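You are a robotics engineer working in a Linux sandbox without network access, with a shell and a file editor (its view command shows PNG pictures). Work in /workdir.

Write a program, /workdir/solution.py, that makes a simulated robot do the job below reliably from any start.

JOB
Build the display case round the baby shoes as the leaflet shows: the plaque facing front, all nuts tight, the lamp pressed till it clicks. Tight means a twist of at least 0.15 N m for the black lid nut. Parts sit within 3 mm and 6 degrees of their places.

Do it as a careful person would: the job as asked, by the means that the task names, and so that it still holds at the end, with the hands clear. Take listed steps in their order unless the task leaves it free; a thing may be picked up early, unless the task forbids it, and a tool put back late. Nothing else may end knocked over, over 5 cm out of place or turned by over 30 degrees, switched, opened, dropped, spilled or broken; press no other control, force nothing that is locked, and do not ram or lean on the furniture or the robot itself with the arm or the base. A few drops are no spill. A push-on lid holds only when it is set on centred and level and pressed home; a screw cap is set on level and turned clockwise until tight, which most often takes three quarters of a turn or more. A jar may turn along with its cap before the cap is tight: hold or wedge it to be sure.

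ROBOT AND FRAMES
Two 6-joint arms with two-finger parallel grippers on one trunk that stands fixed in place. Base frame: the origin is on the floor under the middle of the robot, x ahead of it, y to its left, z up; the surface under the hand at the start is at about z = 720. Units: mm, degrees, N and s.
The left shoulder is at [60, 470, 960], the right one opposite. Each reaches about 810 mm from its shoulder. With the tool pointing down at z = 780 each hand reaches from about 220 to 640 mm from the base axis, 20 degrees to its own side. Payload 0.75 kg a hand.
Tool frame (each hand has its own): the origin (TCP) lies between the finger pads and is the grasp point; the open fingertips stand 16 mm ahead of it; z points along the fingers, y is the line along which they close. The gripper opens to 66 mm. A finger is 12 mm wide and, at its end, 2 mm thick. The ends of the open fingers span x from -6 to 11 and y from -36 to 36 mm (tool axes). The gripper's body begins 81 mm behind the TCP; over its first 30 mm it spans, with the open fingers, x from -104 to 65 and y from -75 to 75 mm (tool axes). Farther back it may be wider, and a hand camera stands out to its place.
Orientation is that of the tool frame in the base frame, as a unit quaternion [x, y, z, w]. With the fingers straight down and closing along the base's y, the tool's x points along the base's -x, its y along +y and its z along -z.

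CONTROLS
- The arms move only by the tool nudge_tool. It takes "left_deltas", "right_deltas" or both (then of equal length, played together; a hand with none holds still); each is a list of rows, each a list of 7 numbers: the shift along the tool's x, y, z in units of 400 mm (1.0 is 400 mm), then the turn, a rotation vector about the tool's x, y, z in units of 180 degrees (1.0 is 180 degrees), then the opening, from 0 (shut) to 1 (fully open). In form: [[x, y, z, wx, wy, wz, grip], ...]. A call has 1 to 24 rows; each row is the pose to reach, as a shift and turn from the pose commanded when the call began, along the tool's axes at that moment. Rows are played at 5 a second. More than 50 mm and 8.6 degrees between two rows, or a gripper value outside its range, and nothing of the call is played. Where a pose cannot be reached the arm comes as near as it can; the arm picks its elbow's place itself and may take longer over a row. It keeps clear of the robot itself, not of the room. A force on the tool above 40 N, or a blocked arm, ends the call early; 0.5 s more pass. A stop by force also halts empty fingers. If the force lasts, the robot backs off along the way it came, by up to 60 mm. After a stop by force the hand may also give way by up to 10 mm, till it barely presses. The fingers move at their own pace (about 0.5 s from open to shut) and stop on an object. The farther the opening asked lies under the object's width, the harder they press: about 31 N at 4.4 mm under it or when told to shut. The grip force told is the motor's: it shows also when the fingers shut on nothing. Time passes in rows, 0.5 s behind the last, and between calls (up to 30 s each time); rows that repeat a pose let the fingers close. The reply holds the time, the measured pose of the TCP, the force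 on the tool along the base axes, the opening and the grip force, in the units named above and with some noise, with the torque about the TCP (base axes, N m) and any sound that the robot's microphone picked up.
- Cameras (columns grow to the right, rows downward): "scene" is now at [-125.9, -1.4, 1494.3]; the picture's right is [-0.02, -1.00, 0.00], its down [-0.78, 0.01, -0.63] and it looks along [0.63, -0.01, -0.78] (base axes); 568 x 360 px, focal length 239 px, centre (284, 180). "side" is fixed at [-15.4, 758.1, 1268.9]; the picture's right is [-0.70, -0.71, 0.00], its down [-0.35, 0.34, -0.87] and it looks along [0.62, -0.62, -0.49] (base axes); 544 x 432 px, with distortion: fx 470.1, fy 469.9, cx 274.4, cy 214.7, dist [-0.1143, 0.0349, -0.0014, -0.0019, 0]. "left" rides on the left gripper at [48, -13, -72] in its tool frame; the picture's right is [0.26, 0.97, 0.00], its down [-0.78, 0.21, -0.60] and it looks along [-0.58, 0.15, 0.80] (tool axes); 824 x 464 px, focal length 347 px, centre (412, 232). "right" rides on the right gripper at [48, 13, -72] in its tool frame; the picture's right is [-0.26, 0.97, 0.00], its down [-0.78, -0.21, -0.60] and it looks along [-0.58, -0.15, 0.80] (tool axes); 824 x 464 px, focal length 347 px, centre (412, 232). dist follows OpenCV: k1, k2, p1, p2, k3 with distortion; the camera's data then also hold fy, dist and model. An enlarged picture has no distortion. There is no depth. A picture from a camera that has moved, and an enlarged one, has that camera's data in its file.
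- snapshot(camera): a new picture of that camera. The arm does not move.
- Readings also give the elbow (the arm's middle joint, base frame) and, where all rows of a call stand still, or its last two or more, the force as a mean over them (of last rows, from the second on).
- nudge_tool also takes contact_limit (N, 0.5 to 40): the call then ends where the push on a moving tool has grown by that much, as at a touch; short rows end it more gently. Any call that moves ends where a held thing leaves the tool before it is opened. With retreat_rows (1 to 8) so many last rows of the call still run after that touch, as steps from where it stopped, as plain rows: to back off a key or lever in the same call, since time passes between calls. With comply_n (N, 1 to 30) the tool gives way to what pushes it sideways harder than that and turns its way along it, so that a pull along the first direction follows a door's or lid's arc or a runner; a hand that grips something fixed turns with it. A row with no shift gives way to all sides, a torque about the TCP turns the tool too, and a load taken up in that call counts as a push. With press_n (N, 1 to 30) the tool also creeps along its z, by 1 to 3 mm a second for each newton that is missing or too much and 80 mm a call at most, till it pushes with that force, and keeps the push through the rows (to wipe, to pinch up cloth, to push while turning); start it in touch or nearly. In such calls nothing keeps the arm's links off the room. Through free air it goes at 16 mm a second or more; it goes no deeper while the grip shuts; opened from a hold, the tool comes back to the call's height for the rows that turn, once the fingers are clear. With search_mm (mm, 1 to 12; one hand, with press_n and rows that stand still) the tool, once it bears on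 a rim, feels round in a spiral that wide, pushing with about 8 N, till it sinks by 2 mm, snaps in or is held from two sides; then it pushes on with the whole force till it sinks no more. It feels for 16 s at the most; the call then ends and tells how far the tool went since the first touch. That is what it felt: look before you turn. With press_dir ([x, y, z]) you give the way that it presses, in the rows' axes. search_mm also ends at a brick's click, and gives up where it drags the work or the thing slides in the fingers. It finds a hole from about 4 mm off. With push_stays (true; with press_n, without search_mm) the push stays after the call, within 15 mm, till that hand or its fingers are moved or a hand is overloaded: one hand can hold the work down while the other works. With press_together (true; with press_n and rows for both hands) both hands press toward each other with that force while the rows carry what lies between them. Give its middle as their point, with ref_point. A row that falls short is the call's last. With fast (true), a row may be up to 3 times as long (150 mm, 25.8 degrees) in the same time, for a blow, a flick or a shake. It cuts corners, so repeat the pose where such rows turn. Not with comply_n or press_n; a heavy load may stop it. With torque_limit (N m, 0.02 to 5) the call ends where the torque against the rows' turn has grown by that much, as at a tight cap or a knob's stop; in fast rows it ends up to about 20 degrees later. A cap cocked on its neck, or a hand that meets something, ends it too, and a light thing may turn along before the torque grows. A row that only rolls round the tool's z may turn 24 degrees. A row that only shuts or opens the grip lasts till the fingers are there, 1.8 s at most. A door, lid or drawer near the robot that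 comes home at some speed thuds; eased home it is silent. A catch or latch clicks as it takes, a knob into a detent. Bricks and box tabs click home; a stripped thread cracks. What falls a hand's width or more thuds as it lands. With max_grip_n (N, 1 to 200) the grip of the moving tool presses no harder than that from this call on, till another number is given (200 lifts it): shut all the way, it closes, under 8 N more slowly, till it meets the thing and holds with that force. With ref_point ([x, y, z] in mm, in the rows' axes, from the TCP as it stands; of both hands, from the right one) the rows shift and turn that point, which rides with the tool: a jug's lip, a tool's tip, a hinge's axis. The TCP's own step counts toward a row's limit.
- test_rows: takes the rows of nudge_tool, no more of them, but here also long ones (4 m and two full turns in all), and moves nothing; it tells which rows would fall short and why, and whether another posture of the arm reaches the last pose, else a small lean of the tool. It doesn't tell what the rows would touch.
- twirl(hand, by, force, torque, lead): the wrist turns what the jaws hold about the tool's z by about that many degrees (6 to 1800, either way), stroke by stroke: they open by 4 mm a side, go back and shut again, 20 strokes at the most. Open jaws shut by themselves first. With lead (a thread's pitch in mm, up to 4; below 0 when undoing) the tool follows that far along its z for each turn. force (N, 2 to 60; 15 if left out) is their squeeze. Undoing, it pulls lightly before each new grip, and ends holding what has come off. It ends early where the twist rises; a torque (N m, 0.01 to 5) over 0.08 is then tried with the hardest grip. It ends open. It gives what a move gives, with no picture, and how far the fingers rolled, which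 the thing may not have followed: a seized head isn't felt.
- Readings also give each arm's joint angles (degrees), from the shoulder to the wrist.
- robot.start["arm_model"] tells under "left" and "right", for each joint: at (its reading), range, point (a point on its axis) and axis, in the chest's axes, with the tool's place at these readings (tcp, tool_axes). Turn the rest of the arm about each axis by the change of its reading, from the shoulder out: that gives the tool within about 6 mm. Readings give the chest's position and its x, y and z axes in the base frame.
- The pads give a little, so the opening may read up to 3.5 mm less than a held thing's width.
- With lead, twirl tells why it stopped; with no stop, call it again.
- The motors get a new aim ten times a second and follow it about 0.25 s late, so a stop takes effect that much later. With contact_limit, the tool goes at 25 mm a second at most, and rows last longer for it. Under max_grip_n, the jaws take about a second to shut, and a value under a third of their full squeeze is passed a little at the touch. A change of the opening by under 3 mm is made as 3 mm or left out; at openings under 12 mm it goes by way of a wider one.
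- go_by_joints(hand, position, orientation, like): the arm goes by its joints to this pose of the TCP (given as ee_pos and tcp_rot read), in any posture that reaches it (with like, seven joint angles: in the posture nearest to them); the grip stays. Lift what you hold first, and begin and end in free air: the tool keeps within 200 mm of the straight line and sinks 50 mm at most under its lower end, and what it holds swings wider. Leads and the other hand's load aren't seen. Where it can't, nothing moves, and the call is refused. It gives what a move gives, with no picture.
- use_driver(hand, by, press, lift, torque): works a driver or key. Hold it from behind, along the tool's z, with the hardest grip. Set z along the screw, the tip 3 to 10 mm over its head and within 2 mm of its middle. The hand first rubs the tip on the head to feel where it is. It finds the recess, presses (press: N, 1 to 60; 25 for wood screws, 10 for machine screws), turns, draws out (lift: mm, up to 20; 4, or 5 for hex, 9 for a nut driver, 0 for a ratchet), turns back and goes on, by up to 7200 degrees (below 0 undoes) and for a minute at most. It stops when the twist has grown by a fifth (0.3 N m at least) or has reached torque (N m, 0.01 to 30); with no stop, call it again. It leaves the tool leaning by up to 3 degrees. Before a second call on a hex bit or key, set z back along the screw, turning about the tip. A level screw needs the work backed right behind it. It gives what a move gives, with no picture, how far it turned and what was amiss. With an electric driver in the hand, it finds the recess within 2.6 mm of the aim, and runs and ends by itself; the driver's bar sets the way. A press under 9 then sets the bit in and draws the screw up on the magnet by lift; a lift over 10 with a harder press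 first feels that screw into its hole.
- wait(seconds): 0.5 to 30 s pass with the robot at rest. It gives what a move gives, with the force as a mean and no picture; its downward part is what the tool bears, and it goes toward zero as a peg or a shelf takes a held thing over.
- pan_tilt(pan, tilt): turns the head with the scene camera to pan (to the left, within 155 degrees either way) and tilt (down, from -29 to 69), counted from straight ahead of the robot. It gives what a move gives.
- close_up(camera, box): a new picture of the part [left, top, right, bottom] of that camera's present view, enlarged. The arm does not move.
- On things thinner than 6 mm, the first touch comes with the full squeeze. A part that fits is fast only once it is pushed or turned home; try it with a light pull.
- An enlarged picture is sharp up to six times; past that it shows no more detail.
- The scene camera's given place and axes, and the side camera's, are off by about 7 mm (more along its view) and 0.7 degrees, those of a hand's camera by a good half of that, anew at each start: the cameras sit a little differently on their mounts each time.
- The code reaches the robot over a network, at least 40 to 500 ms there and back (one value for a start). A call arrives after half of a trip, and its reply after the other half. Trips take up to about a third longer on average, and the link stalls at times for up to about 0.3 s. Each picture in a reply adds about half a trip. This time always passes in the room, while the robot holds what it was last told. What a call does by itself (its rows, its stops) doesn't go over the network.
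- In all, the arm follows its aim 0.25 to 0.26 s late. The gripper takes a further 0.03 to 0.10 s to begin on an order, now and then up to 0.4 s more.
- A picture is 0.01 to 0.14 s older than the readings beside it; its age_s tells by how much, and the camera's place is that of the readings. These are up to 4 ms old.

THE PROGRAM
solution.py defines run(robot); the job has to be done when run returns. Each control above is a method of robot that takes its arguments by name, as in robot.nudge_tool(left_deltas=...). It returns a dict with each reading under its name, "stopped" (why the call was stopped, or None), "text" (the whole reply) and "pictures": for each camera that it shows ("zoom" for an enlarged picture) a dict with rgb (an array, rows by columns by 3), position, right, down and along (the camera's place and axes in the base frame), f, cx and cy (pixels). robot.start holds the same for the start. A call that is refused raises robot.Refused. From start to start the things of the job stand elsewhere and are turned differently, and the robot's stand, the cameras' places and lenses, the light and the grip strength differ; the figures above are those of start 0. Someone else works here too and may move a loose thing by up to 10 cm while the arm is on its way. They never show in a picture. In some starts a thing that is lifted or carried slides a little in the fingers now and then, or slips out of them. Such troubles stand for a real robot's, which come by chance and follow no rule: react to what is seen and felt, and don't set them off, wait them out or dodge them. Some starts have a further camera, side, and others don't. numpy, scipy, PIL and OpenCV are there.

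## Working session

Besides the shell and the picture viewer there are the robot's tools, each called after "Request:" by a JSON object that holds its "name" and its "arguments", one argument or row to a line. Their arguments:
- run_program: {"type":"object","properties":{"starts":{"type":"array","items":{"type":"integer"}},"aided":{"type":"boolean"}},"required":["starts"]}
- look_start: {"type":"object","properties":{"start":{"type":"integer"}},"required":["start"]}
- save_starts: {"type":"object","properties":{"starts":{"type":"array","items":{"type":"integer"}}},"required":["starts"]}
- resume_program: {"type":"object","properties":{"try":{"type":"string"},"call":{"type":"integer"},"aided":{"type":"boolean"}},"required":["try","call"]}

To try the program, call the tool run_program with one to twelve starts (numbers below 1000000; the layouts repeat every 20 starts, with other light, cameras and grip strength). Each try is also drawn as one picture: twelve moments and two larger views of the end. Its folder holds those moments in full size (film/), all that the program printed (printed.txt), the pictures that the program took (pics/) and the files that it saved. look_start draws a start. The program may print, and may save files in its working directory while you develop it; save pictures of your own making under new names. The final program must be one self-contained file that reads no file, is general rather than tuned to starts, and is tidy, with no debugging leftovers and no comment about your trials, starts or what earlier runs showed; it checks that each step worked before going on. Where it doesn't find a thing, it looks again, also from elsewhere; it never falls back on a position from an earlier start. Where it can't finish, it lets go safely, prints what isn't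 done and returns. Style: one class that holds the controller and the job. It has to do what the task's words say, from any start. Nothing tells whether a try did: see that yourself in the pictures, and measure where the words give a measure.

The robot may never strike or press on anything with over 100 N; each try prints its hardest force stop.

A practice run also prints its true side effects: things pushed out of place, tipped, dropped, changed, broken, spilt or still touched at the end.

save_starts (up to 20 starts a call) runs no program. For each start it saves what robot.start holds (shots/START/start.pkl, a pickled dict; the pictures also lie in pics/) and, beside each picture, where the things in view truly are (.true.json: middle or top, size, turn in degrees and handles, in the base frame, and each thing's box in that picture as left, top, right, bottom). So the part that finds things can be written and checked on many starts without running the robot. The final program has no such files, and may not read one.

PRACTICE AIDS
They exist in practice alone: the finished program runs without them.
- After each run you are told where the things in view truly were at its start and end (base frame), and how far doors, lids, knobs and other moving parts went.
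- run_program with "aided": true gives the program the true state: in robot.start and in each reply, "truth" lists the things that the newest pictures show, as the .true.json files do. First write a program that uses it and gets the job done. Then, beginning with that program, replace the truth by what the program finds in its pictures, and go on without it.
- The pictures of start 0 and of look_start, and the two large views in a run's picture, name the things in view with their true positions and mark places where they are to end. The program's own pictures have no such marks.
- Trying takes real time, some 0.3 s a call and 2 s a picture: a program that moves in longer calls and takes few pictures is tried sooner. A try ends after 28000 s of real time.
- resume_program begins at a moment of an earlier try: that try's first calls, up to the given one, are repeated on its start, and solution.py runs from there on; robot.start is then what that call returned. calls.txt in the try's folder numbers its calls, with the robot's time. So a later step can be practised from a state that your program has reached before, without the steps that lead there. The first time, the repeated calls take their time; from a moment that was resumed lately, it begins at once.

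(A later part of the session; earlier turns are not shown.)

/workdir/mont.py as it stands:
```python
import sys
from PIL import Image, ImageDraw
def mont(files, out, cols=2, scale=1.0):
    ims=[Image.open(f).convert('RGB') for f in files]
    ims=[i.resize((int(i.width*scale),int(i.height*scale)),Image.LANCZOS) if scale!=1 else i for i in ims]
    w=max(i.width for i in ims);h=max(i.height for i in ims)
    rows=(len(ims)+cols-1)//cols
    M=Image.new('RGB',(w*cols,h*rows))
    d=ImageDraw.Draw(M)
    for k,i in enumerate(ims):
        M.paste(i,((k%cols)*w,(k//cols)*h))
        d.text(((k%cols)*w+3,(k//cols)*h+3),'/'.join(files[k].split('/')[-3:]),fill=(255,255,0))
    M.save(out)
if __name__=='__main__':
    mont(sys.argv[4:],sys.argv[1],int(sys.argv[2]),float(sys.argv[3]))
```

View /tmp/a.png

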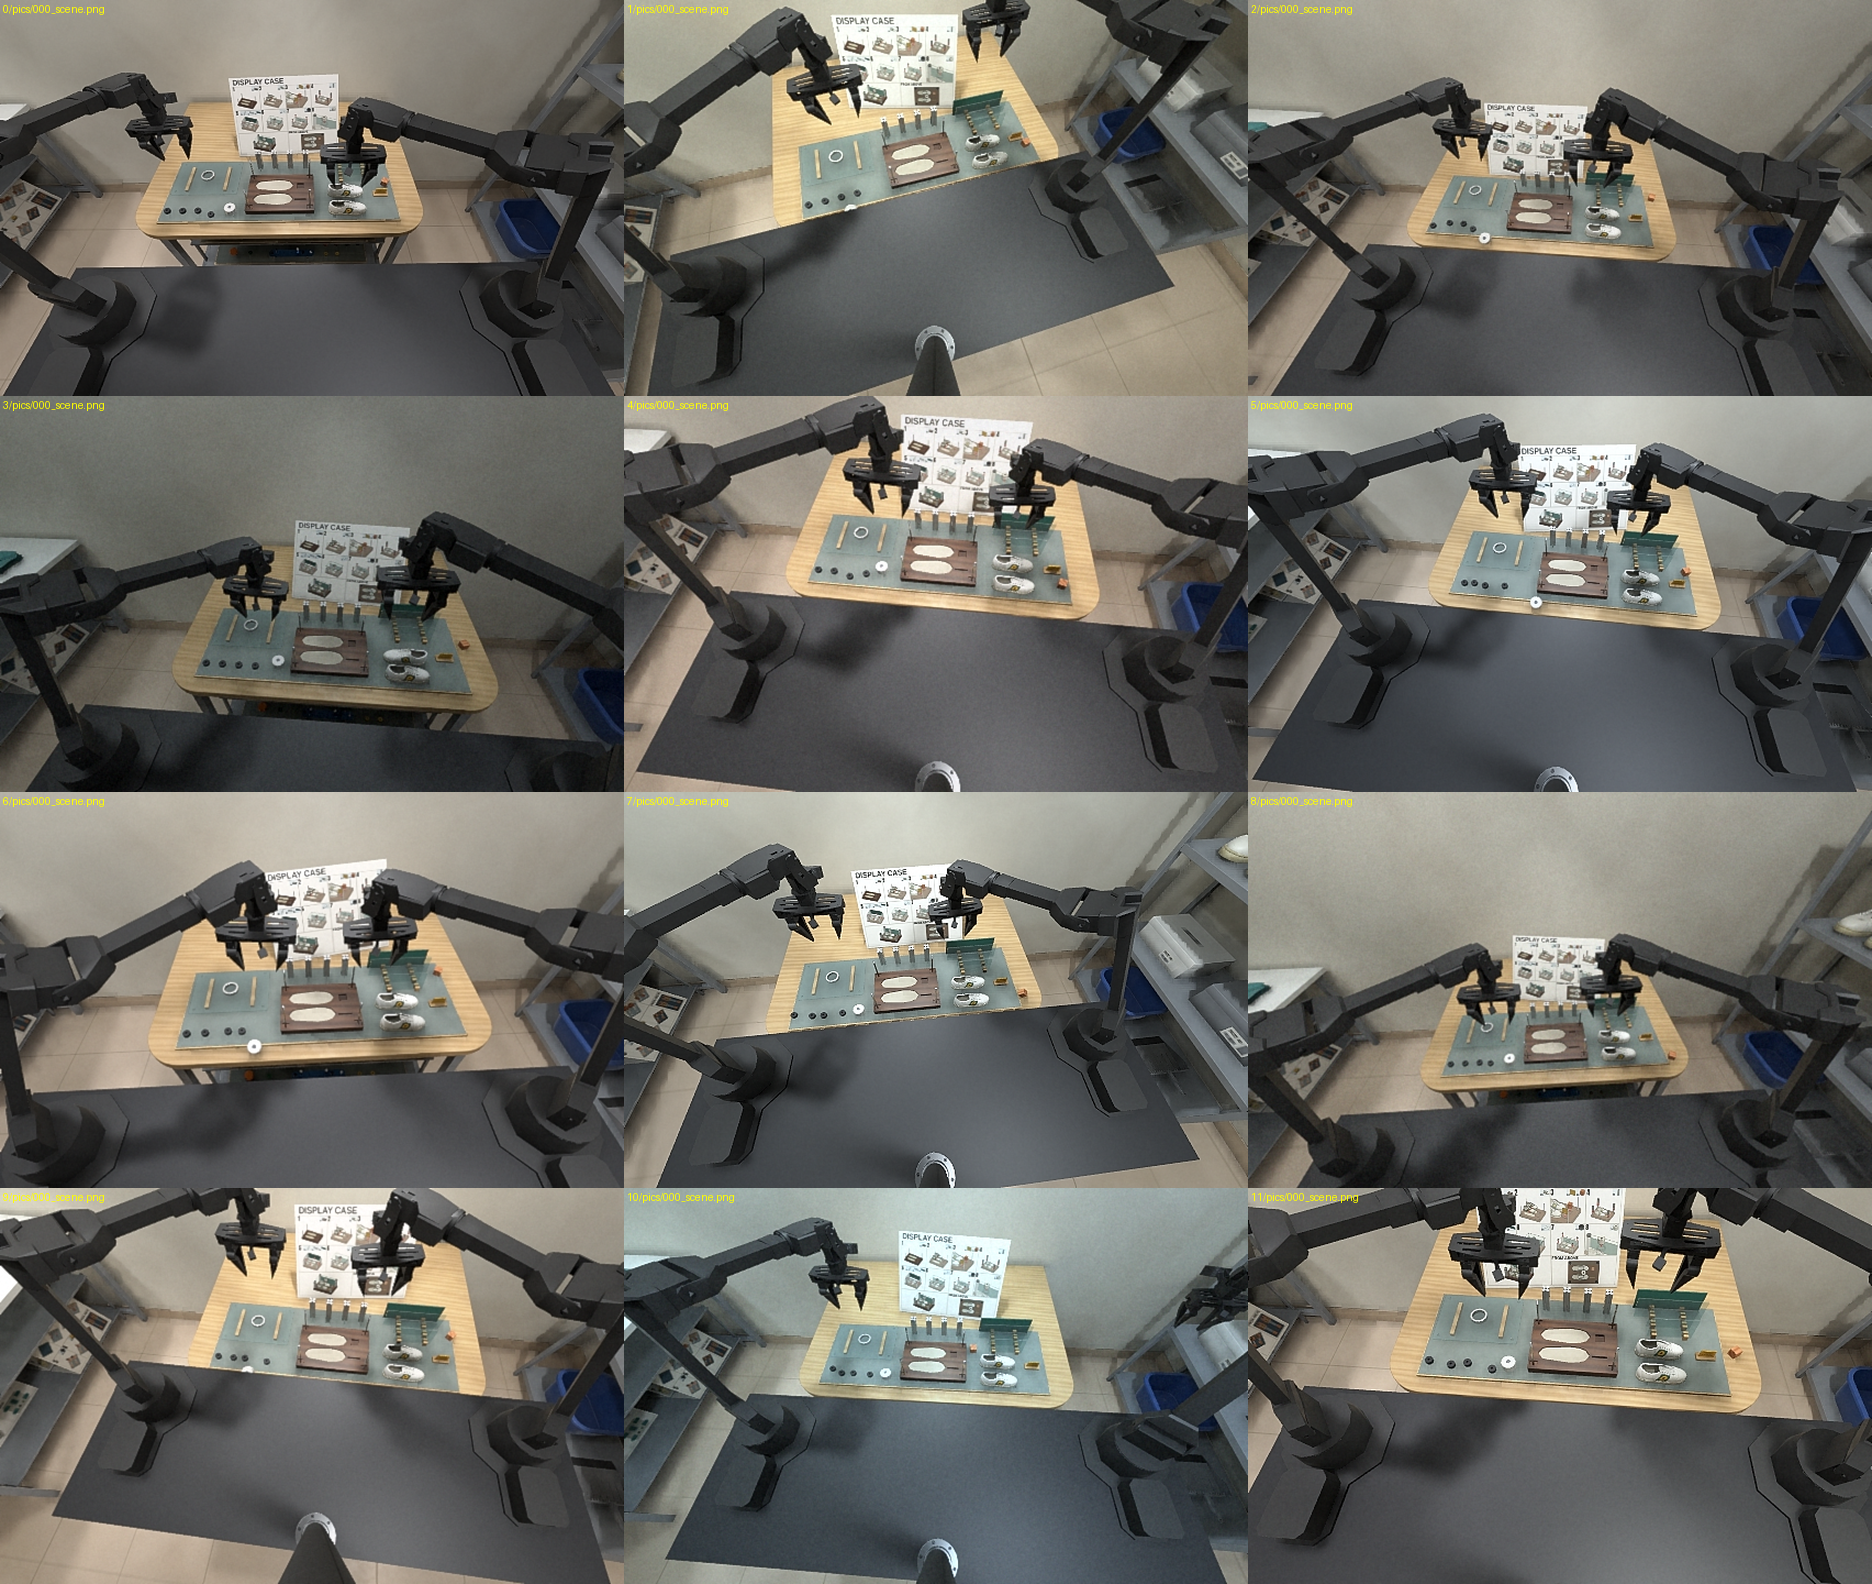

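```bash
cd /workdir; python3 - <<'EOF'
import pickle,json,glob
import numpy as np
for s in range(20):
    th={}
    for f in glob.glob(f'shots/{s}/pics/*.true.json'):
        for t in json.load(open(f))['things']:
            th[(t['name'],tuple(t['centre']))]=t
    pl=[k for k in th if k[0]=='brass plaque'][0][1]
    o=np.array(pl)-np.array([498,-265,746])
    print(s,'off',o)
    print('   ',' | '.join(f"{k[0].split()[-1]} {(np.array(k[1])-o).astype(int).tolist()} {t['yaw']:.0f}" for k,t in sorted(th.items()) if (s in (0,1,2,3)) or k[0].split()[-1] not in ('post','pane','panel')))
EOF
python3 mont.py /tmp/a.png 3 1.1 shots/{12,13,14,15,16,17,18,19}/pics/000_scene.png
```

```text
0 off [0. 0. 0.]
    shoe [425, -135, 754] -90 | shoe [503, -135, 754] -90 | nut [428, 386, 736] -90 | nut [428, 439, 736] -90 | nut [428, 492, 736] -90 | plaque [498, -265, 746] -90 | cube [548, -289, 742] 58 | lid [578, 380, 751] -90 | panel [668, -170, 768] -90 | post [645, 10, 771] -90 | post [645, 70, 771] -90 | post [645, 130, 771] -90 | post [645, 190, 771] -90 | pane [633, -170, 768] -90 | pane [563, -170, 768] -90 | pane [598, -170, 768] -90
1 off [-150. -200.    0.]
    shoe [425, -135, 754] -90 | shoe [503, -135, 754] -90 | nut [428, 386, 736] -90 | nut [428, 439, 736] -90 | nut [428, 492, 736] -90 | plaque [498, -265, 746] -90 | cube [462, -287, 742] -80 | lid [578, 380, 751] -90 | panel [668, -170, 768] -90 | post [645, 10, 771] -90 | post [645, 70, 771] -90 | post [645, 130, 771] -90 | post [645, 190, 771] -90 | pane [633, -170, 768] -90 | pane [563, -170, 768] -90 | pane [598, -170, 768] -90
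2 off [-100.    0.    0.]
    shoe [425, -135, 754] -90 | shoe [503, -135, 754] -90 | nut [412, 496, 736] -107 | nut [428, 386, 736] -90 | nut [428, 439, 736] -90 | plaque [498, -265, 746] -90 | cube [612, -348, 732] -161 | lid [578, 380, 751] -90 | panel [668, -170, 768] -90 | post [645, 10, 771] -90 | post [645, 70, 771] -90 | post [645, 130, 771] -90 | post [645, 190, 771] -90 | pane [633, -170, 768] -90 | pane [563, -170, 768] -90 | pane [598, -170, 768] -90
3 off [ -50. -100.    0.]
    shoe [425, -135, 754] -90 | shoe [487, -137, 754] 88 | nut [428, 386, 736] -90 | nut [428, 439, 736] -90 | nut [428, 492, 736] -90 | plaque [498, -265, 746] -90 | cube [560, -346, 732] 17 | lid [578, 380, 751] -90 | panel [668, -170, 768] -90 | post [645, 10, 771] -90 | post [645, 70, 771] -90 | post [645, 130, 771] -90 | post [645, 190, 771] -90 | pane [633, -170, 768] -90 | pane [563, -170, 768] -90 | pane [598, -170, 768] -90
4 off [-100.  -50.    0.]
    shoe [425, -135, 754] -90 | shoe [503, -135, 754] -90 | nut [413, 383, 736] 171 | nut [428, 439, 736] -90 | nut [428, 492, 736] -90 | plaque [498, -265, 746] -90 | cube [445, -288, 742] 73 | lid [578, 380, 751] -90
5 off [-100. -100.    0.]
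    shoe [425, -135, 754] -90 | shoe [503, -135, 754] -90 | nut [422, 400, 736] -135 | nut [425, 473, 736] -90 | nut [428, 439, 736] -90 | plaque [498, -265, 746] -90 | cube [553, -302, 742] 21 | lid [578, 380, 751] -90
6 off [ -50. -150.    0.]
    shoe [425, -135, 754] -90 | shoe [503, -135, 754] -90 | nut [428, 439, 736] -90 | nut [428, 492, 736] -90 | nut [430, 373, 736] 134 | plaque [498, -265, 746] -90 | cube [627, -304, 742] -31 | lid [578, 380, 751] -90
7 off [-150.  -50.    0.]
    shoe [425, -135, 754] -90 | shoe [503, -135, 754] -90 | nut [426, 399, 736] 57 | nut [428, 439, 736] -90 | nut [438, 504, 736] 76 | plaque [498, -265, 746] -90 | cube [440, -336, 736] 158 | lid [578, 380, 751] -90
8 off [ -50. -100.    0.]
    shoe [425, -135, 754] -90 | shoe [503, -135, 754] -90 | nut [428, 386, 736] -90 | nut [428, 439, 736] -90 | nut [428, 492, 736] -90 | plaque [498, -265, 746] -90 | cube [415, -339, 732] -27 | lid [578, 380, 751] -90
9 off [-150. -100.    0.]
    shoe [425, -135, 754] -90 | shoe [503, -135, 754] -90 | nut [428, 439, 736] -90 | nut [428, 492, 736] -90 | nut [430, 399, 736] -177 | plaque [498, -265, 746] -90 | cube [598, -307, 742] -135 | lid [578, 380, 751] -90
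10 off [-100.  -50.    0.]
    shoe [425, -135, 754] -90 | shoe [503, -135, 754] -90 | nut [428, 439, 736] -90 | nut [430, 396, 736] -11 | nut [446, 478, 736] -22 | plaque [498, -265, 746] -90 | cube [564, -47, 742] -174 | lid [578, 380, 751] -90
11 off [-100. -100.    0.]
    shoe [425, -135, 754] -90 | shoe [503, -135, 754] -90 | nut [419, 429, 736] -155 | nut [428, 386, 736] -90 | nut [428, 492, 736] -90 | plaque [498, -265, 746] -90 | cube [521, -351, 732] 123 | lid [578, 380, 751] -90
12 off [-50.   0.   0.]
    shoe [425, -135, 754] -90 | shoe [503, -135, 754] -90 | nut [428, 386, 736] -90 | nut [428, 492, 736] -90 | nut [444, 453, 736] -144 | plaque [498, -265, 746] -90 | cube [457, -296, 742] 34 | lid [578, 380, 751] -90
13 off [-100. -150.    0.]
    shoe [425, -135, 754] -90 | shoe [503, -135, 754] -90 | nut [411, 387, 736] -135 | nut [428, 439, 736] -90 | nut [428, 492, 736] -90 | plaque [498, -265, 746] -90 | cube [413, -294, 742] 100 | lid [578, 380, 751] -90
14 off [-100. -200.    0.]
    shoe [425, -135, 754] -90 | shoe [503, -135, 754] -90 | nut [428, 386, 736] -90 | nut [428, 439, 736] -90 | nut [428, 492, 736] -90 | plaque [498, -265, 746] -90 | cube [461, -262, 742] 31 | lid [578, 380, 751] -90
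15 off [-100. -100.    0.]
    shoe [425, -135, 754] -90 | shoe [503, -135, 754] -90 | nut [428, 386, 736] -90 | nut [428, 439, 736] -90 | nut [428, 492, 736] -90 | plaque [498, -265, 746] -90 | cube [465, -239, 742] 3 | lid [578, 380, 751] -90
16 off [-100. -200.    0.]
    shoe [425, -135, 754] -90 | shoe [503, -135, 754] -90 | nut [428, 386, 736] -90 | nut [428, 439, 736] -90 | nut [428, 492, 736] -90 | plaque [498, -265, 746] -90 | cube [429, -306, 742] 45 | lid [578, 380, 751] -90
17 off [-150. -100.    0.]
    shoe [425, -135, 754] -90 | shoe [503, -135, 754] -90 | nut [428, 386, 736] -90 | nut [428, 439, 736] -90 | nut [428, 492, 736] -90 | plaque [498, -265, 746] -90 | cube [618, -30, 742] -86 | lid [578, 380, 751] -90
18 off [-50. -50.   0.]
    shoe [425, -135, 754] -90 | shoe [503, -135, 754] -90 | nut [415, 402, 736] 19 | nut [417, 509, 736] 21 | nut [433, 448, 736] 100 | plaque [498, -265, 746] -90 | cube [560, -284, 742] 21 | lid [578, 380, 751] -90
19 off [-50. -50.   0.]
    shoe [425, -135, 754] -90 | shoe [503, -135, 754] -90 | nut [428, 439, 736] -90 | nut [428, 492, 736] -90 | nut [445, 383, 736] 71 | plaque [498, -265, 746] -90 | cube [346, -245, 732] 68 | lid [578, 380, 751] -90
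```

View /tmp/a.png

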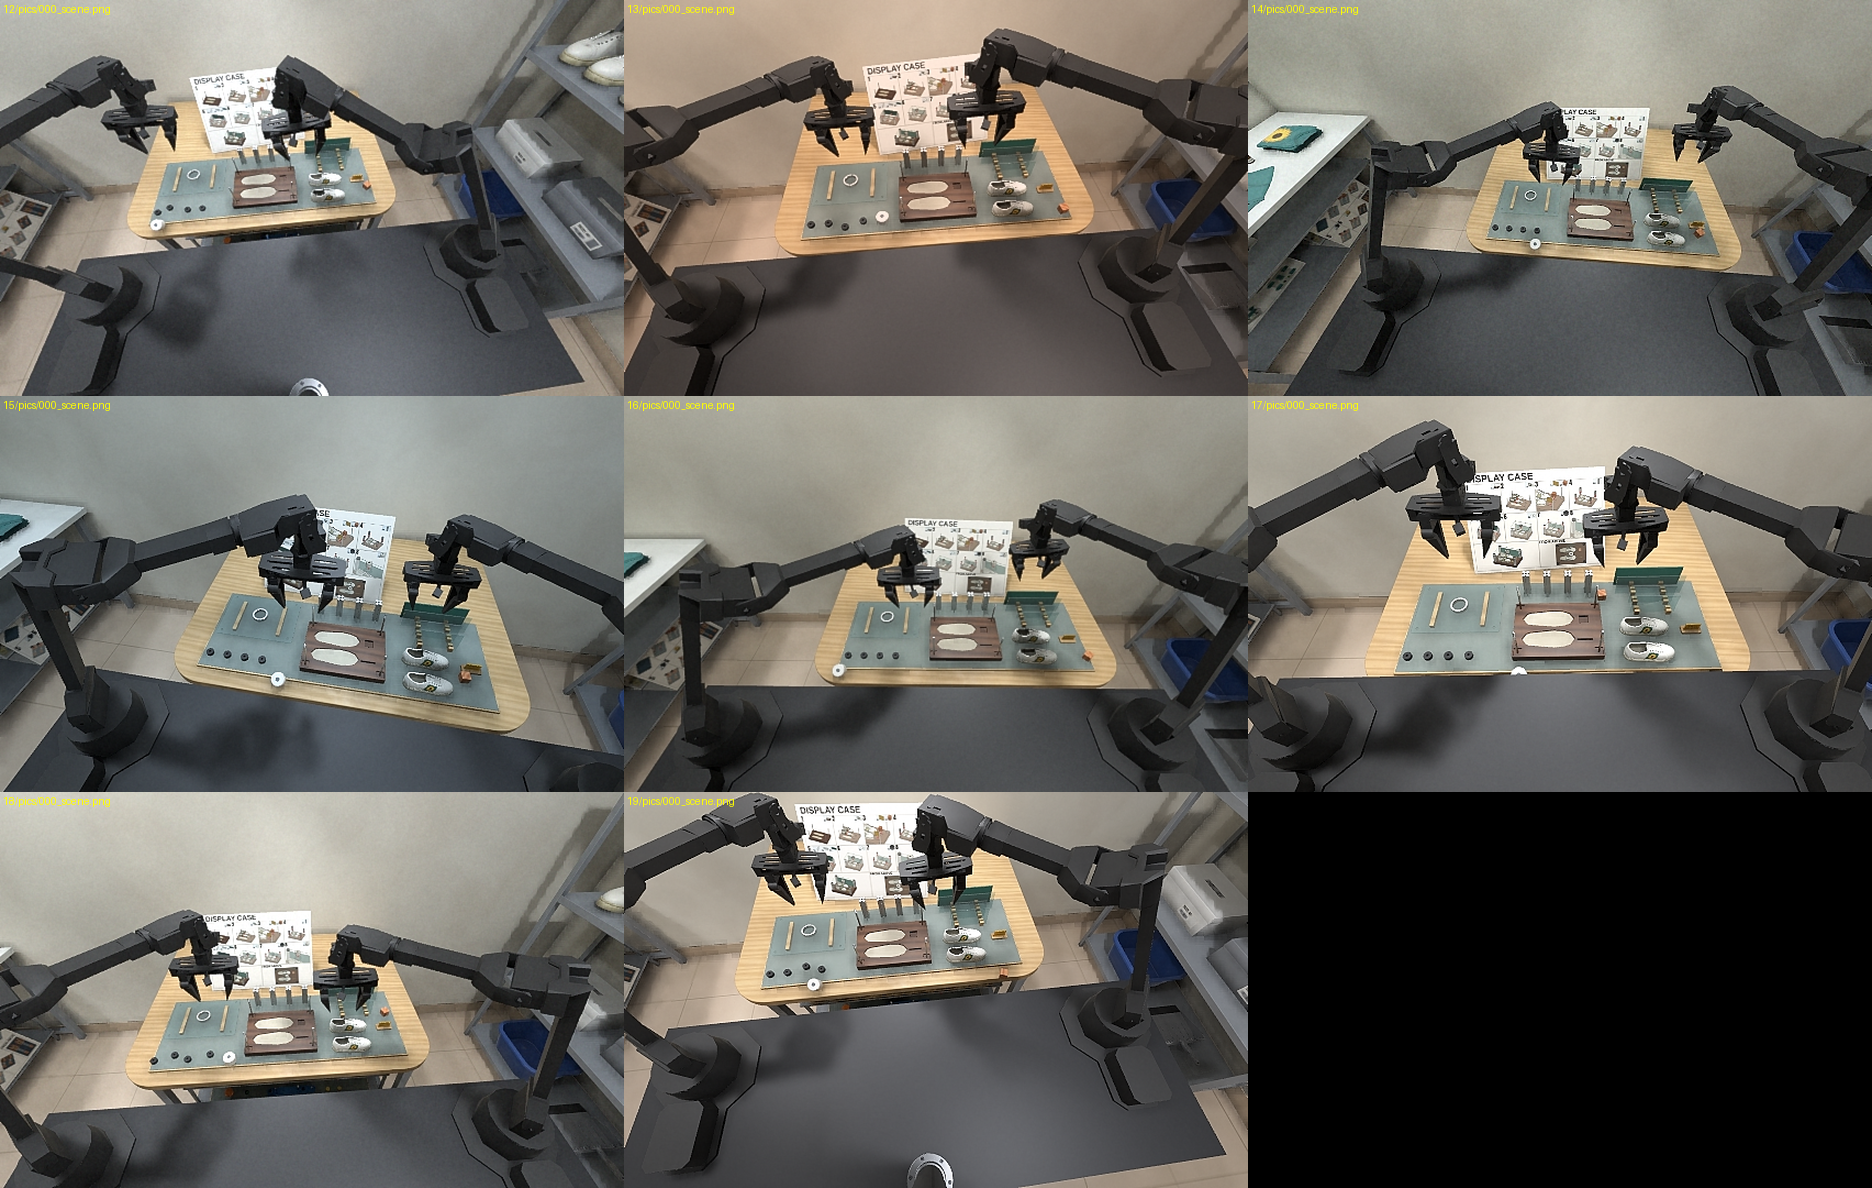

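```bash
cd /workdir; cat > solution.py <<'EOF'
import numpy as np, time, pickle, os
from scipy.spatial.transform import Rotation as Rot
def run(robot):
    print(os.getcwd(), os.listdir('.'), os.cpu_count())
    print([a for a in dir(robot) if not a.startswith('_')])
    log=[]
    cmd={h:(np.array(robot.start[h+'_ee_pos'],float),Rot.from_quat(robot.start[h+'_tcp_rot'])) for h in ('left','right')}
    def move(h,p,R,grip=1.0,step=25,hold=0,**kw):
        p0,R0=cmd[h]
        d=R0.inv().apply(np.array(p)-p0); w=(R0.inv()*R).as_rotvec(degrees=True)
        n=int(max(1,np.ceil(np.linalg.norm(d)/step),np.ceil(np.linalg.norm(w)/7)))
        rows=[list(d*k/n/400)+list(w*k/n/180)+[grip] for k in range(1,n+1)]
        rows+= [rows[-1]]*hold
        t=time.time()
        r=robot.nudge_tool(**{h+'_deltas':rows},**kw)
        cmd[h]=(np.array(p,float),R)
        e=np.array(r[h+'_ee_pos'])-p; er=(Rot.from_quat(r[h+'_tcp_rot'])*R.inv()).as_rotvec(degrees=True)
        print(h,np.round(p,1),'err',np.round(e,1),np.round(er,2),'F',r[h+'_force'],'t',r['time_s'],'real %.2f'%(time.time()-t),list(r['pictures']),r['stopped'])
        log.append({k:v for k,v in r.items() if k!='pictures'})
        return r
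    def down(yaw): return Rot.from_euler('z',yaw,degrees=True)*Rot.from_quat([0,1,0,0])
    r=move('left',[430,300,950],down(0)); print(r['text'])
    r=move('right',[400,-100,950],down(0))
    r=move('right',[450,50,900],down(0))
    t=time.time(); r=robot.snapshot(camera='right'); print(r['text'],time.time()-t, list(r.keys()))
    r=robot.wait(seconds=1); print(r['text'])
    for i in range(8):
        move('right',[451+i,50,900],down(0))
    for i in range(10):
        move('right',[457-i,50,900],down(0))
    for i in range(8):
        move('right',[448,50,901+i],down(0))
    for i in range(10):
        move('right',[448,50,907-i],down(0))
    pickle.dump(log,open('log.pkl','wb'))
EOF
```

```text
(no output)
```

Request:
{"name": "run_program", "arguments": {
  "starts": [0]
}}

```text
start 0: the program ran to its end; ended at 41 s after 41 calls; force stops 0; side effects: none; picture: runs/003_start0/film.png
truly, at the start (base frame, mm): baby shoe middle [503.0, -135.0, 754.0], turned -90.0 degrees; baby shoe middle [425.0, -135.0, 754.0], turned -90.0 degrees; cedar cube middle [548.0, -289.0, 742.0], turned 58.0 degrees; brass plaque middle [498.0, -265.0, 746.0], turned -90.0 degrees; grooved corner post middle [645.0, 190.0, 771.0], turned -90.0 degrees; grooved corner post middle [645.0, 130.0, 771.0], turned -90.0 degrees; grooved corner post middle [645.0, 70.0, 771.0], turned -90.0 degrees; grooved corner post middle [645.0, 10.0, 771.0], turned -90.0 degrees; green back panel middle [668.0, -170.0, 768.0], turned -90.0 degrees; long clear pane middle [633.0, -170.0, 768.0], turned -90.0 degrees; short clear pane middle [598.0, -170.0, 768.0], turned -90.0 degrees; short clear pane middle [563.0, -170.0, 768.0], turned -90.0 degrees; clear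 case lid middle [578.0, 380.0, 751.0], turned -90.0 degrees; black lid nut middle [428.0, 492.0, 736.0], turned -90.0 degrees; black lid nut middle [428.0, 439.0, 736.0], turned -90.0 degrees; black lid nut middle [428.0, 386.0, 736.0], turned -90.0 degrees
truly, at the end (base frame, mm): baby shoe middle [503.0, -135.0, 754.0], turned -90.0 degrees; baby shoe middle [425.0, -135.0, 754.0], turned -90.0 degrees; cedar cube middle [548.0, -289.0, 742.0], turned 58.0 degrees; brass plaque middle [498.0, -265.0, 746.0], turned -90.0 degrees; grooved corner post middle [645.0, 190.0, 771.0], turned -90.0 degrees; grooved corner post middle [645.0, 130.0, 771.0], turned -90.0 degrees; grooved corner post middle [645.0, 70.0, 771.0], turned -90.0 degrees; grooved corner post middle [645.0, 10.0, 771.0], turned -90.0 degrees; green back panel middle [668.0, -170.0, 768.0], turned -90.0 degrees; long clear pane middle [633.0, -170.0, 768.0], turned -90.0 degrees; short clear pane middle [598.0, -170.0, 768.0], turned -90.0 degrees; short clear pane middle [563.0, -170.0, 768.0], turned -90.0 degrees; clear case lid middle [578.0, 380.0, 751.0], turned -90.0 degrees; black lid nut middle [428.0, 492.0, 736.0], turned -90.0 degrees; black lid nut middle [428.0, 439.0, 736.0], turned -90.0 degrees; black lid nut middle [428.0, 386.0, 736.0], turned -90.0 degrees
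.02 [] None
right [452  50 900] err [-22.9 -70.6  10. ] [-0.8   0.57  0.11] F [9.0, 8.2, 0.8] t 20.0 real 0.96 [] None
right [451  50 900] err [-22.1 -70.7  10.3] [-0.8   0.57  0.  ] F [8.3, 8.4, -0.1] t 20.9 real 0.66 [] None
right [450  50 900] err [-22.5 -70.9   9.9] [-0.8   0.57  0.  ] F [9.4, 10.5, 0.4] t 21.9 real 0.71 [] None
right [449  50 900] err [-22.7 -71.2   9.8] [-0.8   0.57  0.  ] F [8.6, 9.5, -0.1] t 23.0 real 1.01 [] None
right [448  50 900] err [-23.1 -70.    9.5] [-0.8   0.57  0.  ] F [7.2, 8.0, 0.2] t 24.0 real 1.03 [] None
right [448  50 901] err [-23.3 -69.9   8.7] [-0.8   0.57  0.  ] F [7.1, 7.9, -0.7] t 24.9 real 0.84 [] None
right [448  50 902] err [-23.6 -70.2   8.2] [-0.8   0.57  0.11] F [7.6, 8.8, -1.2] t 25.9 real 0.82 [] None
right [448  50 903] err [-24.  -70.7   8.9] [-0.92  0.69  0.11] F [5.6, 6.9, -1.0] t 26.8 real 1.02 [] None
right [448  50 904] err [-24.8 -71.7   8.9] [-1.15  0.92  0.11] F [-1.0, -1.1, -2.6] t 27.7 real 0.99 [] None
right [448  50 905] err [-24.8 -71.5   9.5] [-1.15  0.8   0.11] F [-1.4, -1.8, -3.1] t 28.6 real 0.97 [] None
right [448  50 906] err [-23.6 -70.1  15.3] [-0.34  0.34  0.11] F [6.5, 7.0, 1.1] t 29.6 real 0.98 [] None
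right [448  50 907] err [-24.3 -71.   14.5] [-0.57  0.46  0.11] F [-2.0, -2.5, -1.9] t 30.5 real 0.75 [] None
right [448  50 908] err [-24.2 -70.2  20.7] [-0.23  0.11  0.11] F [-4.7, -6.3, -2.0] t 31.5 real 0.65 [] None
right [448  50 907] err [-23.7 -69.8  17.8] [-0.23  0.11  0.11] F [4.2, 4.0, 0.4] t 32.4 real 0.80 [] None
right [448  50 906] err [-24.3 -70.6  10.9] [-0.8   0.57  0.11] F [8.5, 9.9, 0.6] t 33.3 real 0.82 [] None
right [448  50 905] err [-24.3 -70.6  11.7] [-0.8   0.57  0.11] F [3.4, 3.8, -1.2] t 34.3 real 0.81 [] None
right [448  50 904] err [-24.1 -70.2  11. ] [-0.69  0.46  0.11] F [8.7, 10.6, 0.7] t 35.3 real 1.01 [] None
right [448  50 903] err [-24.2 -70.2  12. ] [-0.69  0.46  0.11] F [1.9, 2.5, -1.2] t 36.2 real 0.79 [] None
right [448  50 902] err [-23.9 -69.8  13.1] [-0.57  0.34  0.11] F [6.6, 7.0, 0.8] t 37.2 real 0.67 [] None
right [448  50 901] err [-24.7 -70.7   9.6] [-0.8   0.57  0.11] F [8.7, 10.9, 0.4] t 38.1 real 0.82 [] None
right [448  50 900] err [-24.7 -70.6  10.3] [-0.8   0.57  0.11] F [9.3, 10.4, 1.0] t 39.3 real 0.72 [] None
right [448  50 899] err [-24.7 -70.5  10.7] [-0.8   0.57  0.11] F [9.1, 11.4, 1.0] t 40.3 real 1.06 [] None
right [448  50 898] err [-24.6 -70.3  10.7] [-0.8   0.57  0.11] F [10.3, 10.9, -0.2] t 41.2 real 0.83 [] None
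```

```bash
cd /workdir; ls runs runs/003_start0; head -c 6000 runs/003_start0/printed.txt
```

```text
runs:
001_start0
003_start0

runs/003_start0:
calls.txt
film
film.png
log.pkl
pics
printed.txt
solution.py
/workdir/runs/003_start0 ['.link', 'solution.py', 'printed.txt', 'pics'] 2
['Refused', 'start']
left [430 300 950] err [2.6 2.7 5. ] [-0.23 -0.57  0.11] F [0.6, 0.2, 2.0] t 1.5 real 1.44 [] None
time_s: 1.5
left_ee_pos: [432.6, 302.7, 955.0]
left_tcp_rot: [-0.001, 1.0, -0.002, 0.005]
left_force: [0.6, 0.2, 2.0]
left_torque: [0.05, 0.04, -0.07]
left_finger_gap: 65.9
left_grip_force: 0.0
left_joint angles: [24.2, 11.7, 0.0, 95.2, 0.0, 72.6, 24.2]
left_elbow: [169.1, 421.0, 1242.1]
right_ee_pos: [337.5, -102.7, 981.3]
right_tcp_rot: [-0.003, 1.0, -0.01, -0.006]
right_force: [0.2, -0.9, 0.3]
right_torque: [0.06, -0.02, 0.03]
right_finger_gap: 65.9
right_grip_force: 0.2
right_joint angles: [53.0, 21.9, 0.0, 74.9, -0.1, 84.6, 52.7]
right_elbow: [161.0, -337.2, 1215.9]
left joints allow a turn about the tool's z of: [200.0, -150.0]
chest position: [-0.0, 0.0, 960.0]
chest axes: [[1.0, 0.0, 0.0], [0.0, 1.0, 0.0], [0.0, 0.0, 1.0]]
head pan, tilt: [-1.1, 51.1]
right [ 400 -100  950] err [-4.  -1.7  1.4] [0.   0.11 0.  ] F [-5.3, -5.5, -0.9] t 2.8 real 1.29 [] None
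right [450  50 900] err [-20.3 -70.   23. ] [0.   0.11 0.11] F [-3.2, -5.2, -0.4] t 4.4 real 1.80 [] None
taken 0.936959981918335 ['stopped', 'text', 'taken', 'pictures']
time_s: 6.5
left_ee_pos: [432.2, 302.3, 953.7]
left_tcp_rot: [-0.002, 1.0, -0.002, 0.004]
left_force: [0.1, -0.4, 1.7]
left_mean force: [0.47, 0.67, 1.72]
left_torque: [-0.01, 0.01, -0.06]
left_finger_gap: 65.9
left_grip_force: 0.1
left_joint angles: [24.3, 11.8, 0.0, 95.4, 0.0, 72.3, 24.4]
left_elbow: [169.1, 421.0, 1242.1]
right_ee_pos: [430.0, -19.7, 923.8]
right_tcp_rot: [-0.001, 1.0, 0.0, 0.0]
right_force: [-3.6, -4.7, 0.3]
right_mean force: [-3.47, -4.73, -0.13]
right_torque: [0.07, -0.02, 0.08]
right_finger_gap: 65.9
right_grip_force: 0.0
right_joint angles: [50.6, 60.7, 0.0, 16.2, 0.0, 103.1, 50.5]
right_elbow: [245.0, -244.9, 1055.1]
chest position: [-0.0, 0.0, 960.0]
chest axes: [[1.0, 0.0, 0.0], [0.0, 1.0, 0.0], [0.0, 0.0, 1.0]]
head pan, tilt: [-1.1, 51.1]
right [451  50 900] err [-20.7 -69.2  23.8] [ 0.23 -0.11  0.11] F [0.9, 0.8, 0.8] t 7.5 real 1.06 [] None
right [452  50 900] err [-21.8 -69.2  23.7] [ 0.11 -0.11  0.11] F [0.6, 0.4, 1.8] t 8.4 real 0.82 [] None
right [453  50 900] err [-22.9 -69.3  23.6] [ 0.11 -0.11  0.11] F [-2.1, -3.5, -0.1] t 9.4 real 0.79 [] None
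right [454  50 900] err [-23.9 -69.3  23.5] [ 0.11 -0.11  0.11] F [-2.0, -3.9, 0.2] t 10.3 real 0.79 [] None
right [455  50 900] err [-24.9 -69.2  23.5] [ 0.11 -0.11  0.11] F [-2.1, -2.6, 0.5] t 11.4 real 0.82 [] None
right [456  50 900] err [-25.9 -69.3  23.4] [0.   0.   0.11] F [-3.2, -4.2, 1.0] t 12.3 real 0.83 [] None
right [457  50 900] err [-26.9 -69.2  16.3] [-0.34  0.34  0.11] F [2.6, 3.2, -1.3] t 13.2 real 1.00 [] None
right [458  50 900] err [-28.5 -69.9  12.5] [-0.69  0.57  0.11] F [-2.0, -1.6, -1.1] t 14.2 real 0.82 [] None
right [457  50 900] err [-27.1 -69.9  17.4] [-0.46  0.34  0.11] F [-2.1, -1.8, -1.0] t 15.1 real 0.82 [] None
right [456  50 900] err [-26.  -69.8  17.4] [-0.46  0.34  0.11] F [1.8, -0.2, -0.3] t 16.1 real 0.81 [] None
right [455  50 900] err [-25.3 -70.1  17.6] [-0.46  0.34  0.11] F [-2.7, -2.7, -1.0] t 17.0 real 0.80 [] None
right [454  50 900] err [-24.2 -70.   17.7] [-0.46  0.34  0.11] F [-0.6, -0.4, 0.3] t 18.0 real 0.86 [] None
right [453  50 900] err [-23.4 -69.9   9.7] [-0.8   0.69  0.11] F [5.6, 7.3, -1.4] t 18.9 real 1.02 [] None
right [452  50 900] err [-22.9 -70.6  10. ] [-0.8   0.57  0.11] F [9.0, 8.2, 0.8] t 20.0 real 0.96 [] None
right [451  50 900] err [-22.1 -70.7  10.3] [-0.8   0.57  0.  ] F [8.3, 8.4, -0.1] t 20.9 real 0.66 [] None
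right [450  50 900] err [-22.5 -70.9   9.9] [-0.8   0.57  0.  ] F [9.4, 10.5, 0.4] t 21.9 real 0.71 [] None
right [449  50 900] err [-22.7 -71.2   9.8] [-0.8   0.57  0.  ] F [8.6, 9.5, -0.1] t 23.0 real 1.01 [] None
right [448  50 900] err [-23.1 -70.    9.5] [-0.8   0.57  0.  ] F [7.2, 8.0, 0.2] t 24.0 real 1.03 [] None
right [448  50 901] err [-23.3 -69.9   8.7] [-0.8   0.57  0.  ] F [7.1, 7.9, -0.7] t 24.9 real 0.84 [] None
right [448  50 902] err [-23.6 -70.2   8.2] [-0.8   0.57  0.11] F [7.6, 8.8, -1.2] t 25.9 real 0.82 [] None
right [448  50 903] err [-24.  -70.7   8.9] [-0.92  0.69  0.11] F [5.6, 6.9, -1.0] t 26.8 real 1.02 [] None
right [448  50 904] err [-24.8 -71.7   8.9] [-1.15  0.92  0.11] F [-1.0, -1.1, -2.6] t 27.7 real 0.99 [] None
right [448  50 905] err [-24.8 -71.5   9.5] [-1.15  0.8   0.11] F [-1.4, -1.8, -3.1] t 28.6 real 0.97 [] None
right [448  50 906] err [-23.6 -70.1  15.3] [-0.34  0.34  0.11] F [6.5, 7.0, 1.1] t 29.6 real 0.98 [] None
right [448  50 907] err [-24.3 -71.   14.5] [-0.57  0.46  0.11] F [-2.0, -2.5, -1.9] t 30.5 real 0.75 [] None
right [448  50 908] err [-24.2 -70.2  20.7] [-0.23  0.11  0.11] F [-4.7, -6.3, -2.0] t 31.5 real 0.65 [] None
right [448  50 907] err [-23.7 -69.8  17.8] [-0.23  0.11  0.11] F [4.2, 4.0, 0.4] t 32.4 real 0.80 [] None
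right [448  50 906] err [-24.3 -70.6  10.9] [-0.8   0.57  0.11] F [8.5, 9.9, 0.6] t 33.3 real 0.82 [] None
right [448  50 905] err [-24.3 -70.6  11.7] [-0.8   0.57  0.11] F [3.4, 3.8, -1.2] t 34.3 real 0.81 [] None
right [448  50 904] err [-24.1 -70.2  11. ] [-0.69  0.46  0.11] F [8.7, 10.6, 0.7] t 35.3 real 1.01 [] None
right [448  50 903] err [-24.2 -70.2  12. ] [-0.69  0.46  0.11] F [1.9, 2.5, -1.2] t 36.2 real 0.79 [] None
right [448  50 902] err [-23.9 -69.8  13.1] [-0.57  0.34  0.11] F [6.6, 7.0, 0.8] t 37.2 real 0.67 [] None
right [448  50 901] err [-24.7 -70.7   9.6] [-0.8   0.57  0.11] F [8.7, 10.9, 0.4] t 38.1 real 0.82 [] None
right [448  50 900] err [-24.7 -70.6  10.3] [-0.8   0.57  0.11] F [9.3, 10.4, 1.0] t 39.3 real 0.72 [] None
right [448  50 899] err [-24.7 -70.5  10.7] [-0.8   0.57  0.11] F [9.1, 11.4, 1.0] t 40.3 real 1.06 [] None
right [448  50 898] err [-24.6 -70.3  10.7] [-0.8   0.57  0.11] F [10.3, 10.9, -0.2] t 41.2 real 0.83 [] None
```

```bash
cd /workdir; cat > exp_common.py <<'EOF'
import numpy as np, time, pickle, os
from scipy.spatial.transform import Rotation as Rot
def down(yaw,pitch=0): return Rot.from_euler('z',yaw,degrees=True)*Rot.from_euler('y',-pitch,degrees=True)*Rot.from_quat([0,1,0,0])
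class X:
    def __init__(s,robot):
        s.r=robot; s.log=[]; s.last=robot.start; s.shots=[]; s.n=0
        s.cmd={h:(np.array(robot.start[h+'_ee_pos'],float),Rot.from_quat(robot.start[h+'_tcp_rot'])) for h in ('left','right')}
        s.grip={'left':1.0,'right':1.0}
    def move(s,h,p,R,grip=None,step=25,hold=0,quiet=False,**kw):
        if grip is None: grip=s.grip[h]
        s.grip[h]=grip
        p0,R0=s.cmd[h]
        d=R0.inv().apply(np.array(p)-p0); w=(R0.inv()*R).as_rotvec(degrees=True)
        n=int(min(24-hold,max(1,np.ceil(np.linalg.norm(d)/step),np.ceil(np.linalg.norm(w)/7))))
        rows=[list(d*k/n/400)+list(w*k/n/180)+[grip] for k in range(1,n+1)]
        rows+= [rows[-1]]*hold
        r=s.r.nudge_tool(**{h+'_deltas':rows},**kw)
        s.cmd[h]=(np.array(p,float),R)
        s.note(h,r,quiet)
        return r
    def note(s,h,r,quiet=False):
        p,R=s.cmd[h]
        e=np.array(r[h+'_ee_pos'])-p; er=(Rot.from_quat(r[h+'_tcp_rot'])*R.inv()).as_rotvec(degrees=True)
        if not quiet: print(h,np.round(p,1),'err',np.round(e,1),np.round(er,2),'F',r[h+'_force'],'t',r['time_s'],r['stopped'],r[h+'_joint angles'])
        s.last=r
        s.log.append(dict({k:v for k,v in r.items() if k!='pictures'},hand=h,cmd=(p,R.as_matrix())))
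    def joints(s,h,p,R):
        r=s.r.go_by_joints(hand=h,position=list(map(float,p)),orientation=list(R.as_quat()))
        s.cmd[h]=(np.array(p,float),R); s.note(h,r); return r
    def shot(s,cam,box=None):
        r=s.r.snapshot(camera=cam) if box is None else s.r.close_up(camera=cam,box=box)
        s.n+=1
        pic=list(r['pictures'].values())[0]
        s.shots.append(dict(pic,cam=cam,box=box,n=s.n,reading={k:v for k,v in s.last.items() if k not in('pictures','truth')}))
        return pic
    def save(s):
        pickle.dump(dict(log=s.log,shots=s.shots,start={k:v for k,v in s.r.start.items()}),open('log.pkl','wb'))
EOF
cat exp_common.py > solution.py; cat >> solution.py <<'EOF'
def run(robot):
    x=X(robot); move=x.move
    move('left',[300,350,1000],down(0))
    R=down(50,10)
    move('right',[330,-130,900],R)
    r=robot.wait(seconds=1); x.note('right',r)
    for i in range(6): move('right',[331+i,-130,900],R)
    for i in range(8): move('right',[335-i,-130,900],R)
    for i in range(6): move('right',[328,-130,901+i],R)
    for i in range(8): move('right',[328,-130,905-i],R)
    for i in range(6): move('right',[328,-129+i,898],R)
    r=robot.wait(seconds=3); x.note('right',r)
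    print(robot.test_rows(right_deltas=[[0,0,0.1,0,0,0,1],[-0.6,0,0.1,0,0,0,1]])['text'])
    x.joints('right',[300,-150,950],down(30))
    print(x.last['text'])
    for p,R in [([280,-60,900],down(40,20)),([330,-30,880],down(50,25)),([250,-60,880],down(0,10)),([330,-60,900],down(90,20)),([250,-100,950],down(30,0))]:
        move('right',p,R); x.shot('right')
    x.joints('right',[300,-400,1000],down(0))
    for p,R in [([280,60,900],down(-40,20)),([330,30,880],down(-50,25)),([250,60,880],down(0,10)),([330,60,900],down(-90,20)),([250,100,950],down(-30,0))]:
        move('left',p,R); x.shot('left')
    x.save()
EOF
```

```text
(no output)
```

Request:
{"name": "run_program", "arguments": {
  "starts": [17]
}}

```text
start 17: the program ran to its end; ended at 64 s after 61 calls; force stops 0; side effects: none; picture: runs/004_start17/film.png
truly, at the start (base frame, mm): baby shoe middle [353.0, -235.0, 754.0], turned -90.0 degrees; baby shoe middle [275.0, -235.0, 754.0], turned -90.0 degrees; cedar cube middle [468.0, -130.0, 742.0], turned -86.0 degrees; brass plaque middle [348.0, -365.0, 746.0], turned -90.0 degrees; grooved corner post middle [495.0, 90.0, 771.0], turned -90.0 degrees; grooved corner post middle [495.0, 30.0, 771.0], turned -90.0 degrees; grooved corner post middle [495.0, -30.0, 771.0], turned -90.0 degrees; grooved corner post middle [495.0, -90.0, 771.0], turned -90.0 degrees; green back panel middle [518.0, -270.0, 768.0], turned -90.0 degrees; long clear pane middle [483.0, -270.0, 768.0], turned -90.0 degrees; short clear pane middle [448.0, -270.0, 768.0], turned -90.0 degrees; short clear pane middle [413.0, -270.0, 768.0], turned -90.0 degrees; clear case lid middle [428.0, 280.0, 751.0], turned -90.0 degrees; black lid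 nut middle [278.0, 392.0, 736.0], turned -90.0 degrees; black lid nut middle [278.0, 339.0, 736.0], turned -90.0 degrees; black lid nut middle [278.0, 286.0, 736.0], turned -90.0 degrees
truly, at the end (base frame, mm): baby shoe middle [353.0, -235.0, 754.0], turned -90.0 degrees; baby shoe middle [275.0, -235.0, 754.0], turned -90.0 degrees; cedar cube middle [468.0, -130.0, 742.0], turned -86.0 degrees; brass plaque middle [348.0, -365.0, 746.0], turned -90.0 degrees; grooved corner post middle [495.0, 90.0, 771.0], turned -90.0 degrees; grooved corner post middle [495.0, 30.0, 771.0], turned -90.0 degrees; grooved corner post middle [495.0, -30.0, 771.0], turned -90.0 degrees; grooved corner post middle [495.0, -90.0, 771.0], turned -90.0 degrees; green back panel middle [518.0, -270.0, 768.0], turned -90.0 degrees; long clear pane middle [483.0, -270.0, 768.0], turned -90.0 degrees; short clear pane middle [448.0, -270.0, 768.0], turned -90.0 degrees; short clear pane middle [413.0, -270.0, 768.0], turned -90.0 degrees; clear case lid middle [428.0, 280.0, 751.0], turned -90.0 degrees; black lid nut middle [278.0, 392.0, 736.0], turned -90.0 degrees; black lid nut middle [278.0, 339.0, 736.0], turned -90.0 degrees; black lid nut middle [278.0, 286.0, 736.0], turned -90.0 degrees
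 posture reaches the last pose from here; it does with the tool turned by [23.0, -19.0, 0.0] degrees about the base axes)
right [ 300. -150.  950.] err [ -0.6  -5.2 -14.3] [-1.66  1.33  0.13] F [-0.3, 0.1, -2.8] t 37.9 None [52.7, 12.3, 0.0, 98.2, 0.1, 71.7, 22.5]
time_s: 37.9
left_ee_pos: [299.1, 349.8, 998.3]
left_tcp_rot: [-0.002, 1.0, -0.003, -0.003]
left_force: [1.3, -0.6, -0.6]
left_torque: [0.05, 0.01, 0.03]
left_finger_gap: 66.0
left_grip_force: 0.0
left_joint angles: [26.3, -15.8, 0.0, 118.7, 0.5, 77.2, 26.3]
left_elbow: [37.9, 481.0, 1265.2]
right_ee_pos: [299.4, -155.2, 935.7]
right_tcp_rot: [-0.26, 0.966, -0.011, -0.015]
right_force: [-0.3, 0.1, -2.8]
right_torque: [-0.02, -0.05, 0.05]
right_finger_gap: 66.0
right_grip_force: 0.0
right_joint angles: [52.7, 12.3, 0.0, 98.2, 0.1, 71.7, 22.5]
right_elbow: [133.9, -373.1, 1239.9]
chest position: [0.0, 0.0, 959.8]
chest axes: [[1.0, 0.0, 0.0], [0.0, 1.0, 0.0], [0.0, 0.0, 1.0]]
head pan, tilt: [-0.6, 51.9]
right [280. -60. 900.] err [-2.9 -3.9 -1.7] [-0.5   0.35 -0.29] F [-0.2, 0.2, 2.4] t 39.5 None [65.5, 15.6, 0.0, 103.5, -12.0, 44.0, 33.2]
right [330. -30. 880.] err [ -6.5  -7.1 -11.4] [-1.42  0.65  0.06] F [-2.9, -4.0, 1.1] t 40.8 None [60.4, 23.5, 0.0, 98.5, -7.8, 35.1, 15.7]
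right [250. -60. 880.] err [  0.5  -6.4 -10.8] [-1.64  0.6   0.32] F [0.1, -3.8, -1.4] t 43.1 None [68.9, 23.7, 0.0, 95.0, -10.8, 59.7, 73.7]
right [330. -60. 900.] err [-4.1 -4.6 -8.7] [-1.02  0.56  0.1 ] F [-3.0, -4.3, 0.1] t 46.4 None [51.8, 21.7, 0.0, 95.3, 15.9, 49.3, -47.2]
right [ 250. -100.  950.] err [  1.2  -5.2 -16.5] [-2.02  1.36  0.27] F [1.4, -0.1, -3.2] t 49.0 None [62.3, 15.5, 0.0, 94.0, 0.2, 73.0, 31.9]
right [ 300. -400. 1000.] err [ 0.5  1.1 -4.3] [-0.23  0.69  0.46] F [3.3, 0.8, 1.0] t 50.8 None [16.5, -18.5, 0.0, 121.6, 0.0, 77.6, 16.1]
left [280.  60. 900.] err [-0.5  4.8  2. ] [0.34 0.05 0.52] F [-1.5, 5.4, 0.0] t 54.0 None [65.3, 15.3, 0.0, 103.4, -12.4, 44.4, 33.3]
left [330.  30. 880.] err [-3.2  1.7 -0.3] [ 0.44 -0.06 -0.07] F [-2.9, 5.2, -0.5] t 55.3 None [60.4, 23.0, 0.0, 97.3, -7.9, 35.7, 15.7]
left [250.  60. 880.] err [ 1.7  3.2 -4.7] [ 1.04 -0.1  -0.02] F [0.0, 1.6, -1.8] t 57.6 None [69.1, 23.4, 0.0, 94.4, -11.3, 60.1, 74.4]
left [330.  60. 900.] err [-3.3  1.3 -0.3] [0.3  0.03 0.16] F [-4.6, 4.1, 0.5] t 60.9 None [52.0, 21.0, 0.0, 94.8, 15.8, 49.5, -46.6]
left [250. 100. 950.] err [ 2.3  1.8 -8.6] [ 0.92  0.35 -0.13] F [0.5, 0.0, -3.2] t 63.4 None [62.5, 14.8, 0.0, 93.5, -0.1, 72.8, 32.3]
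```

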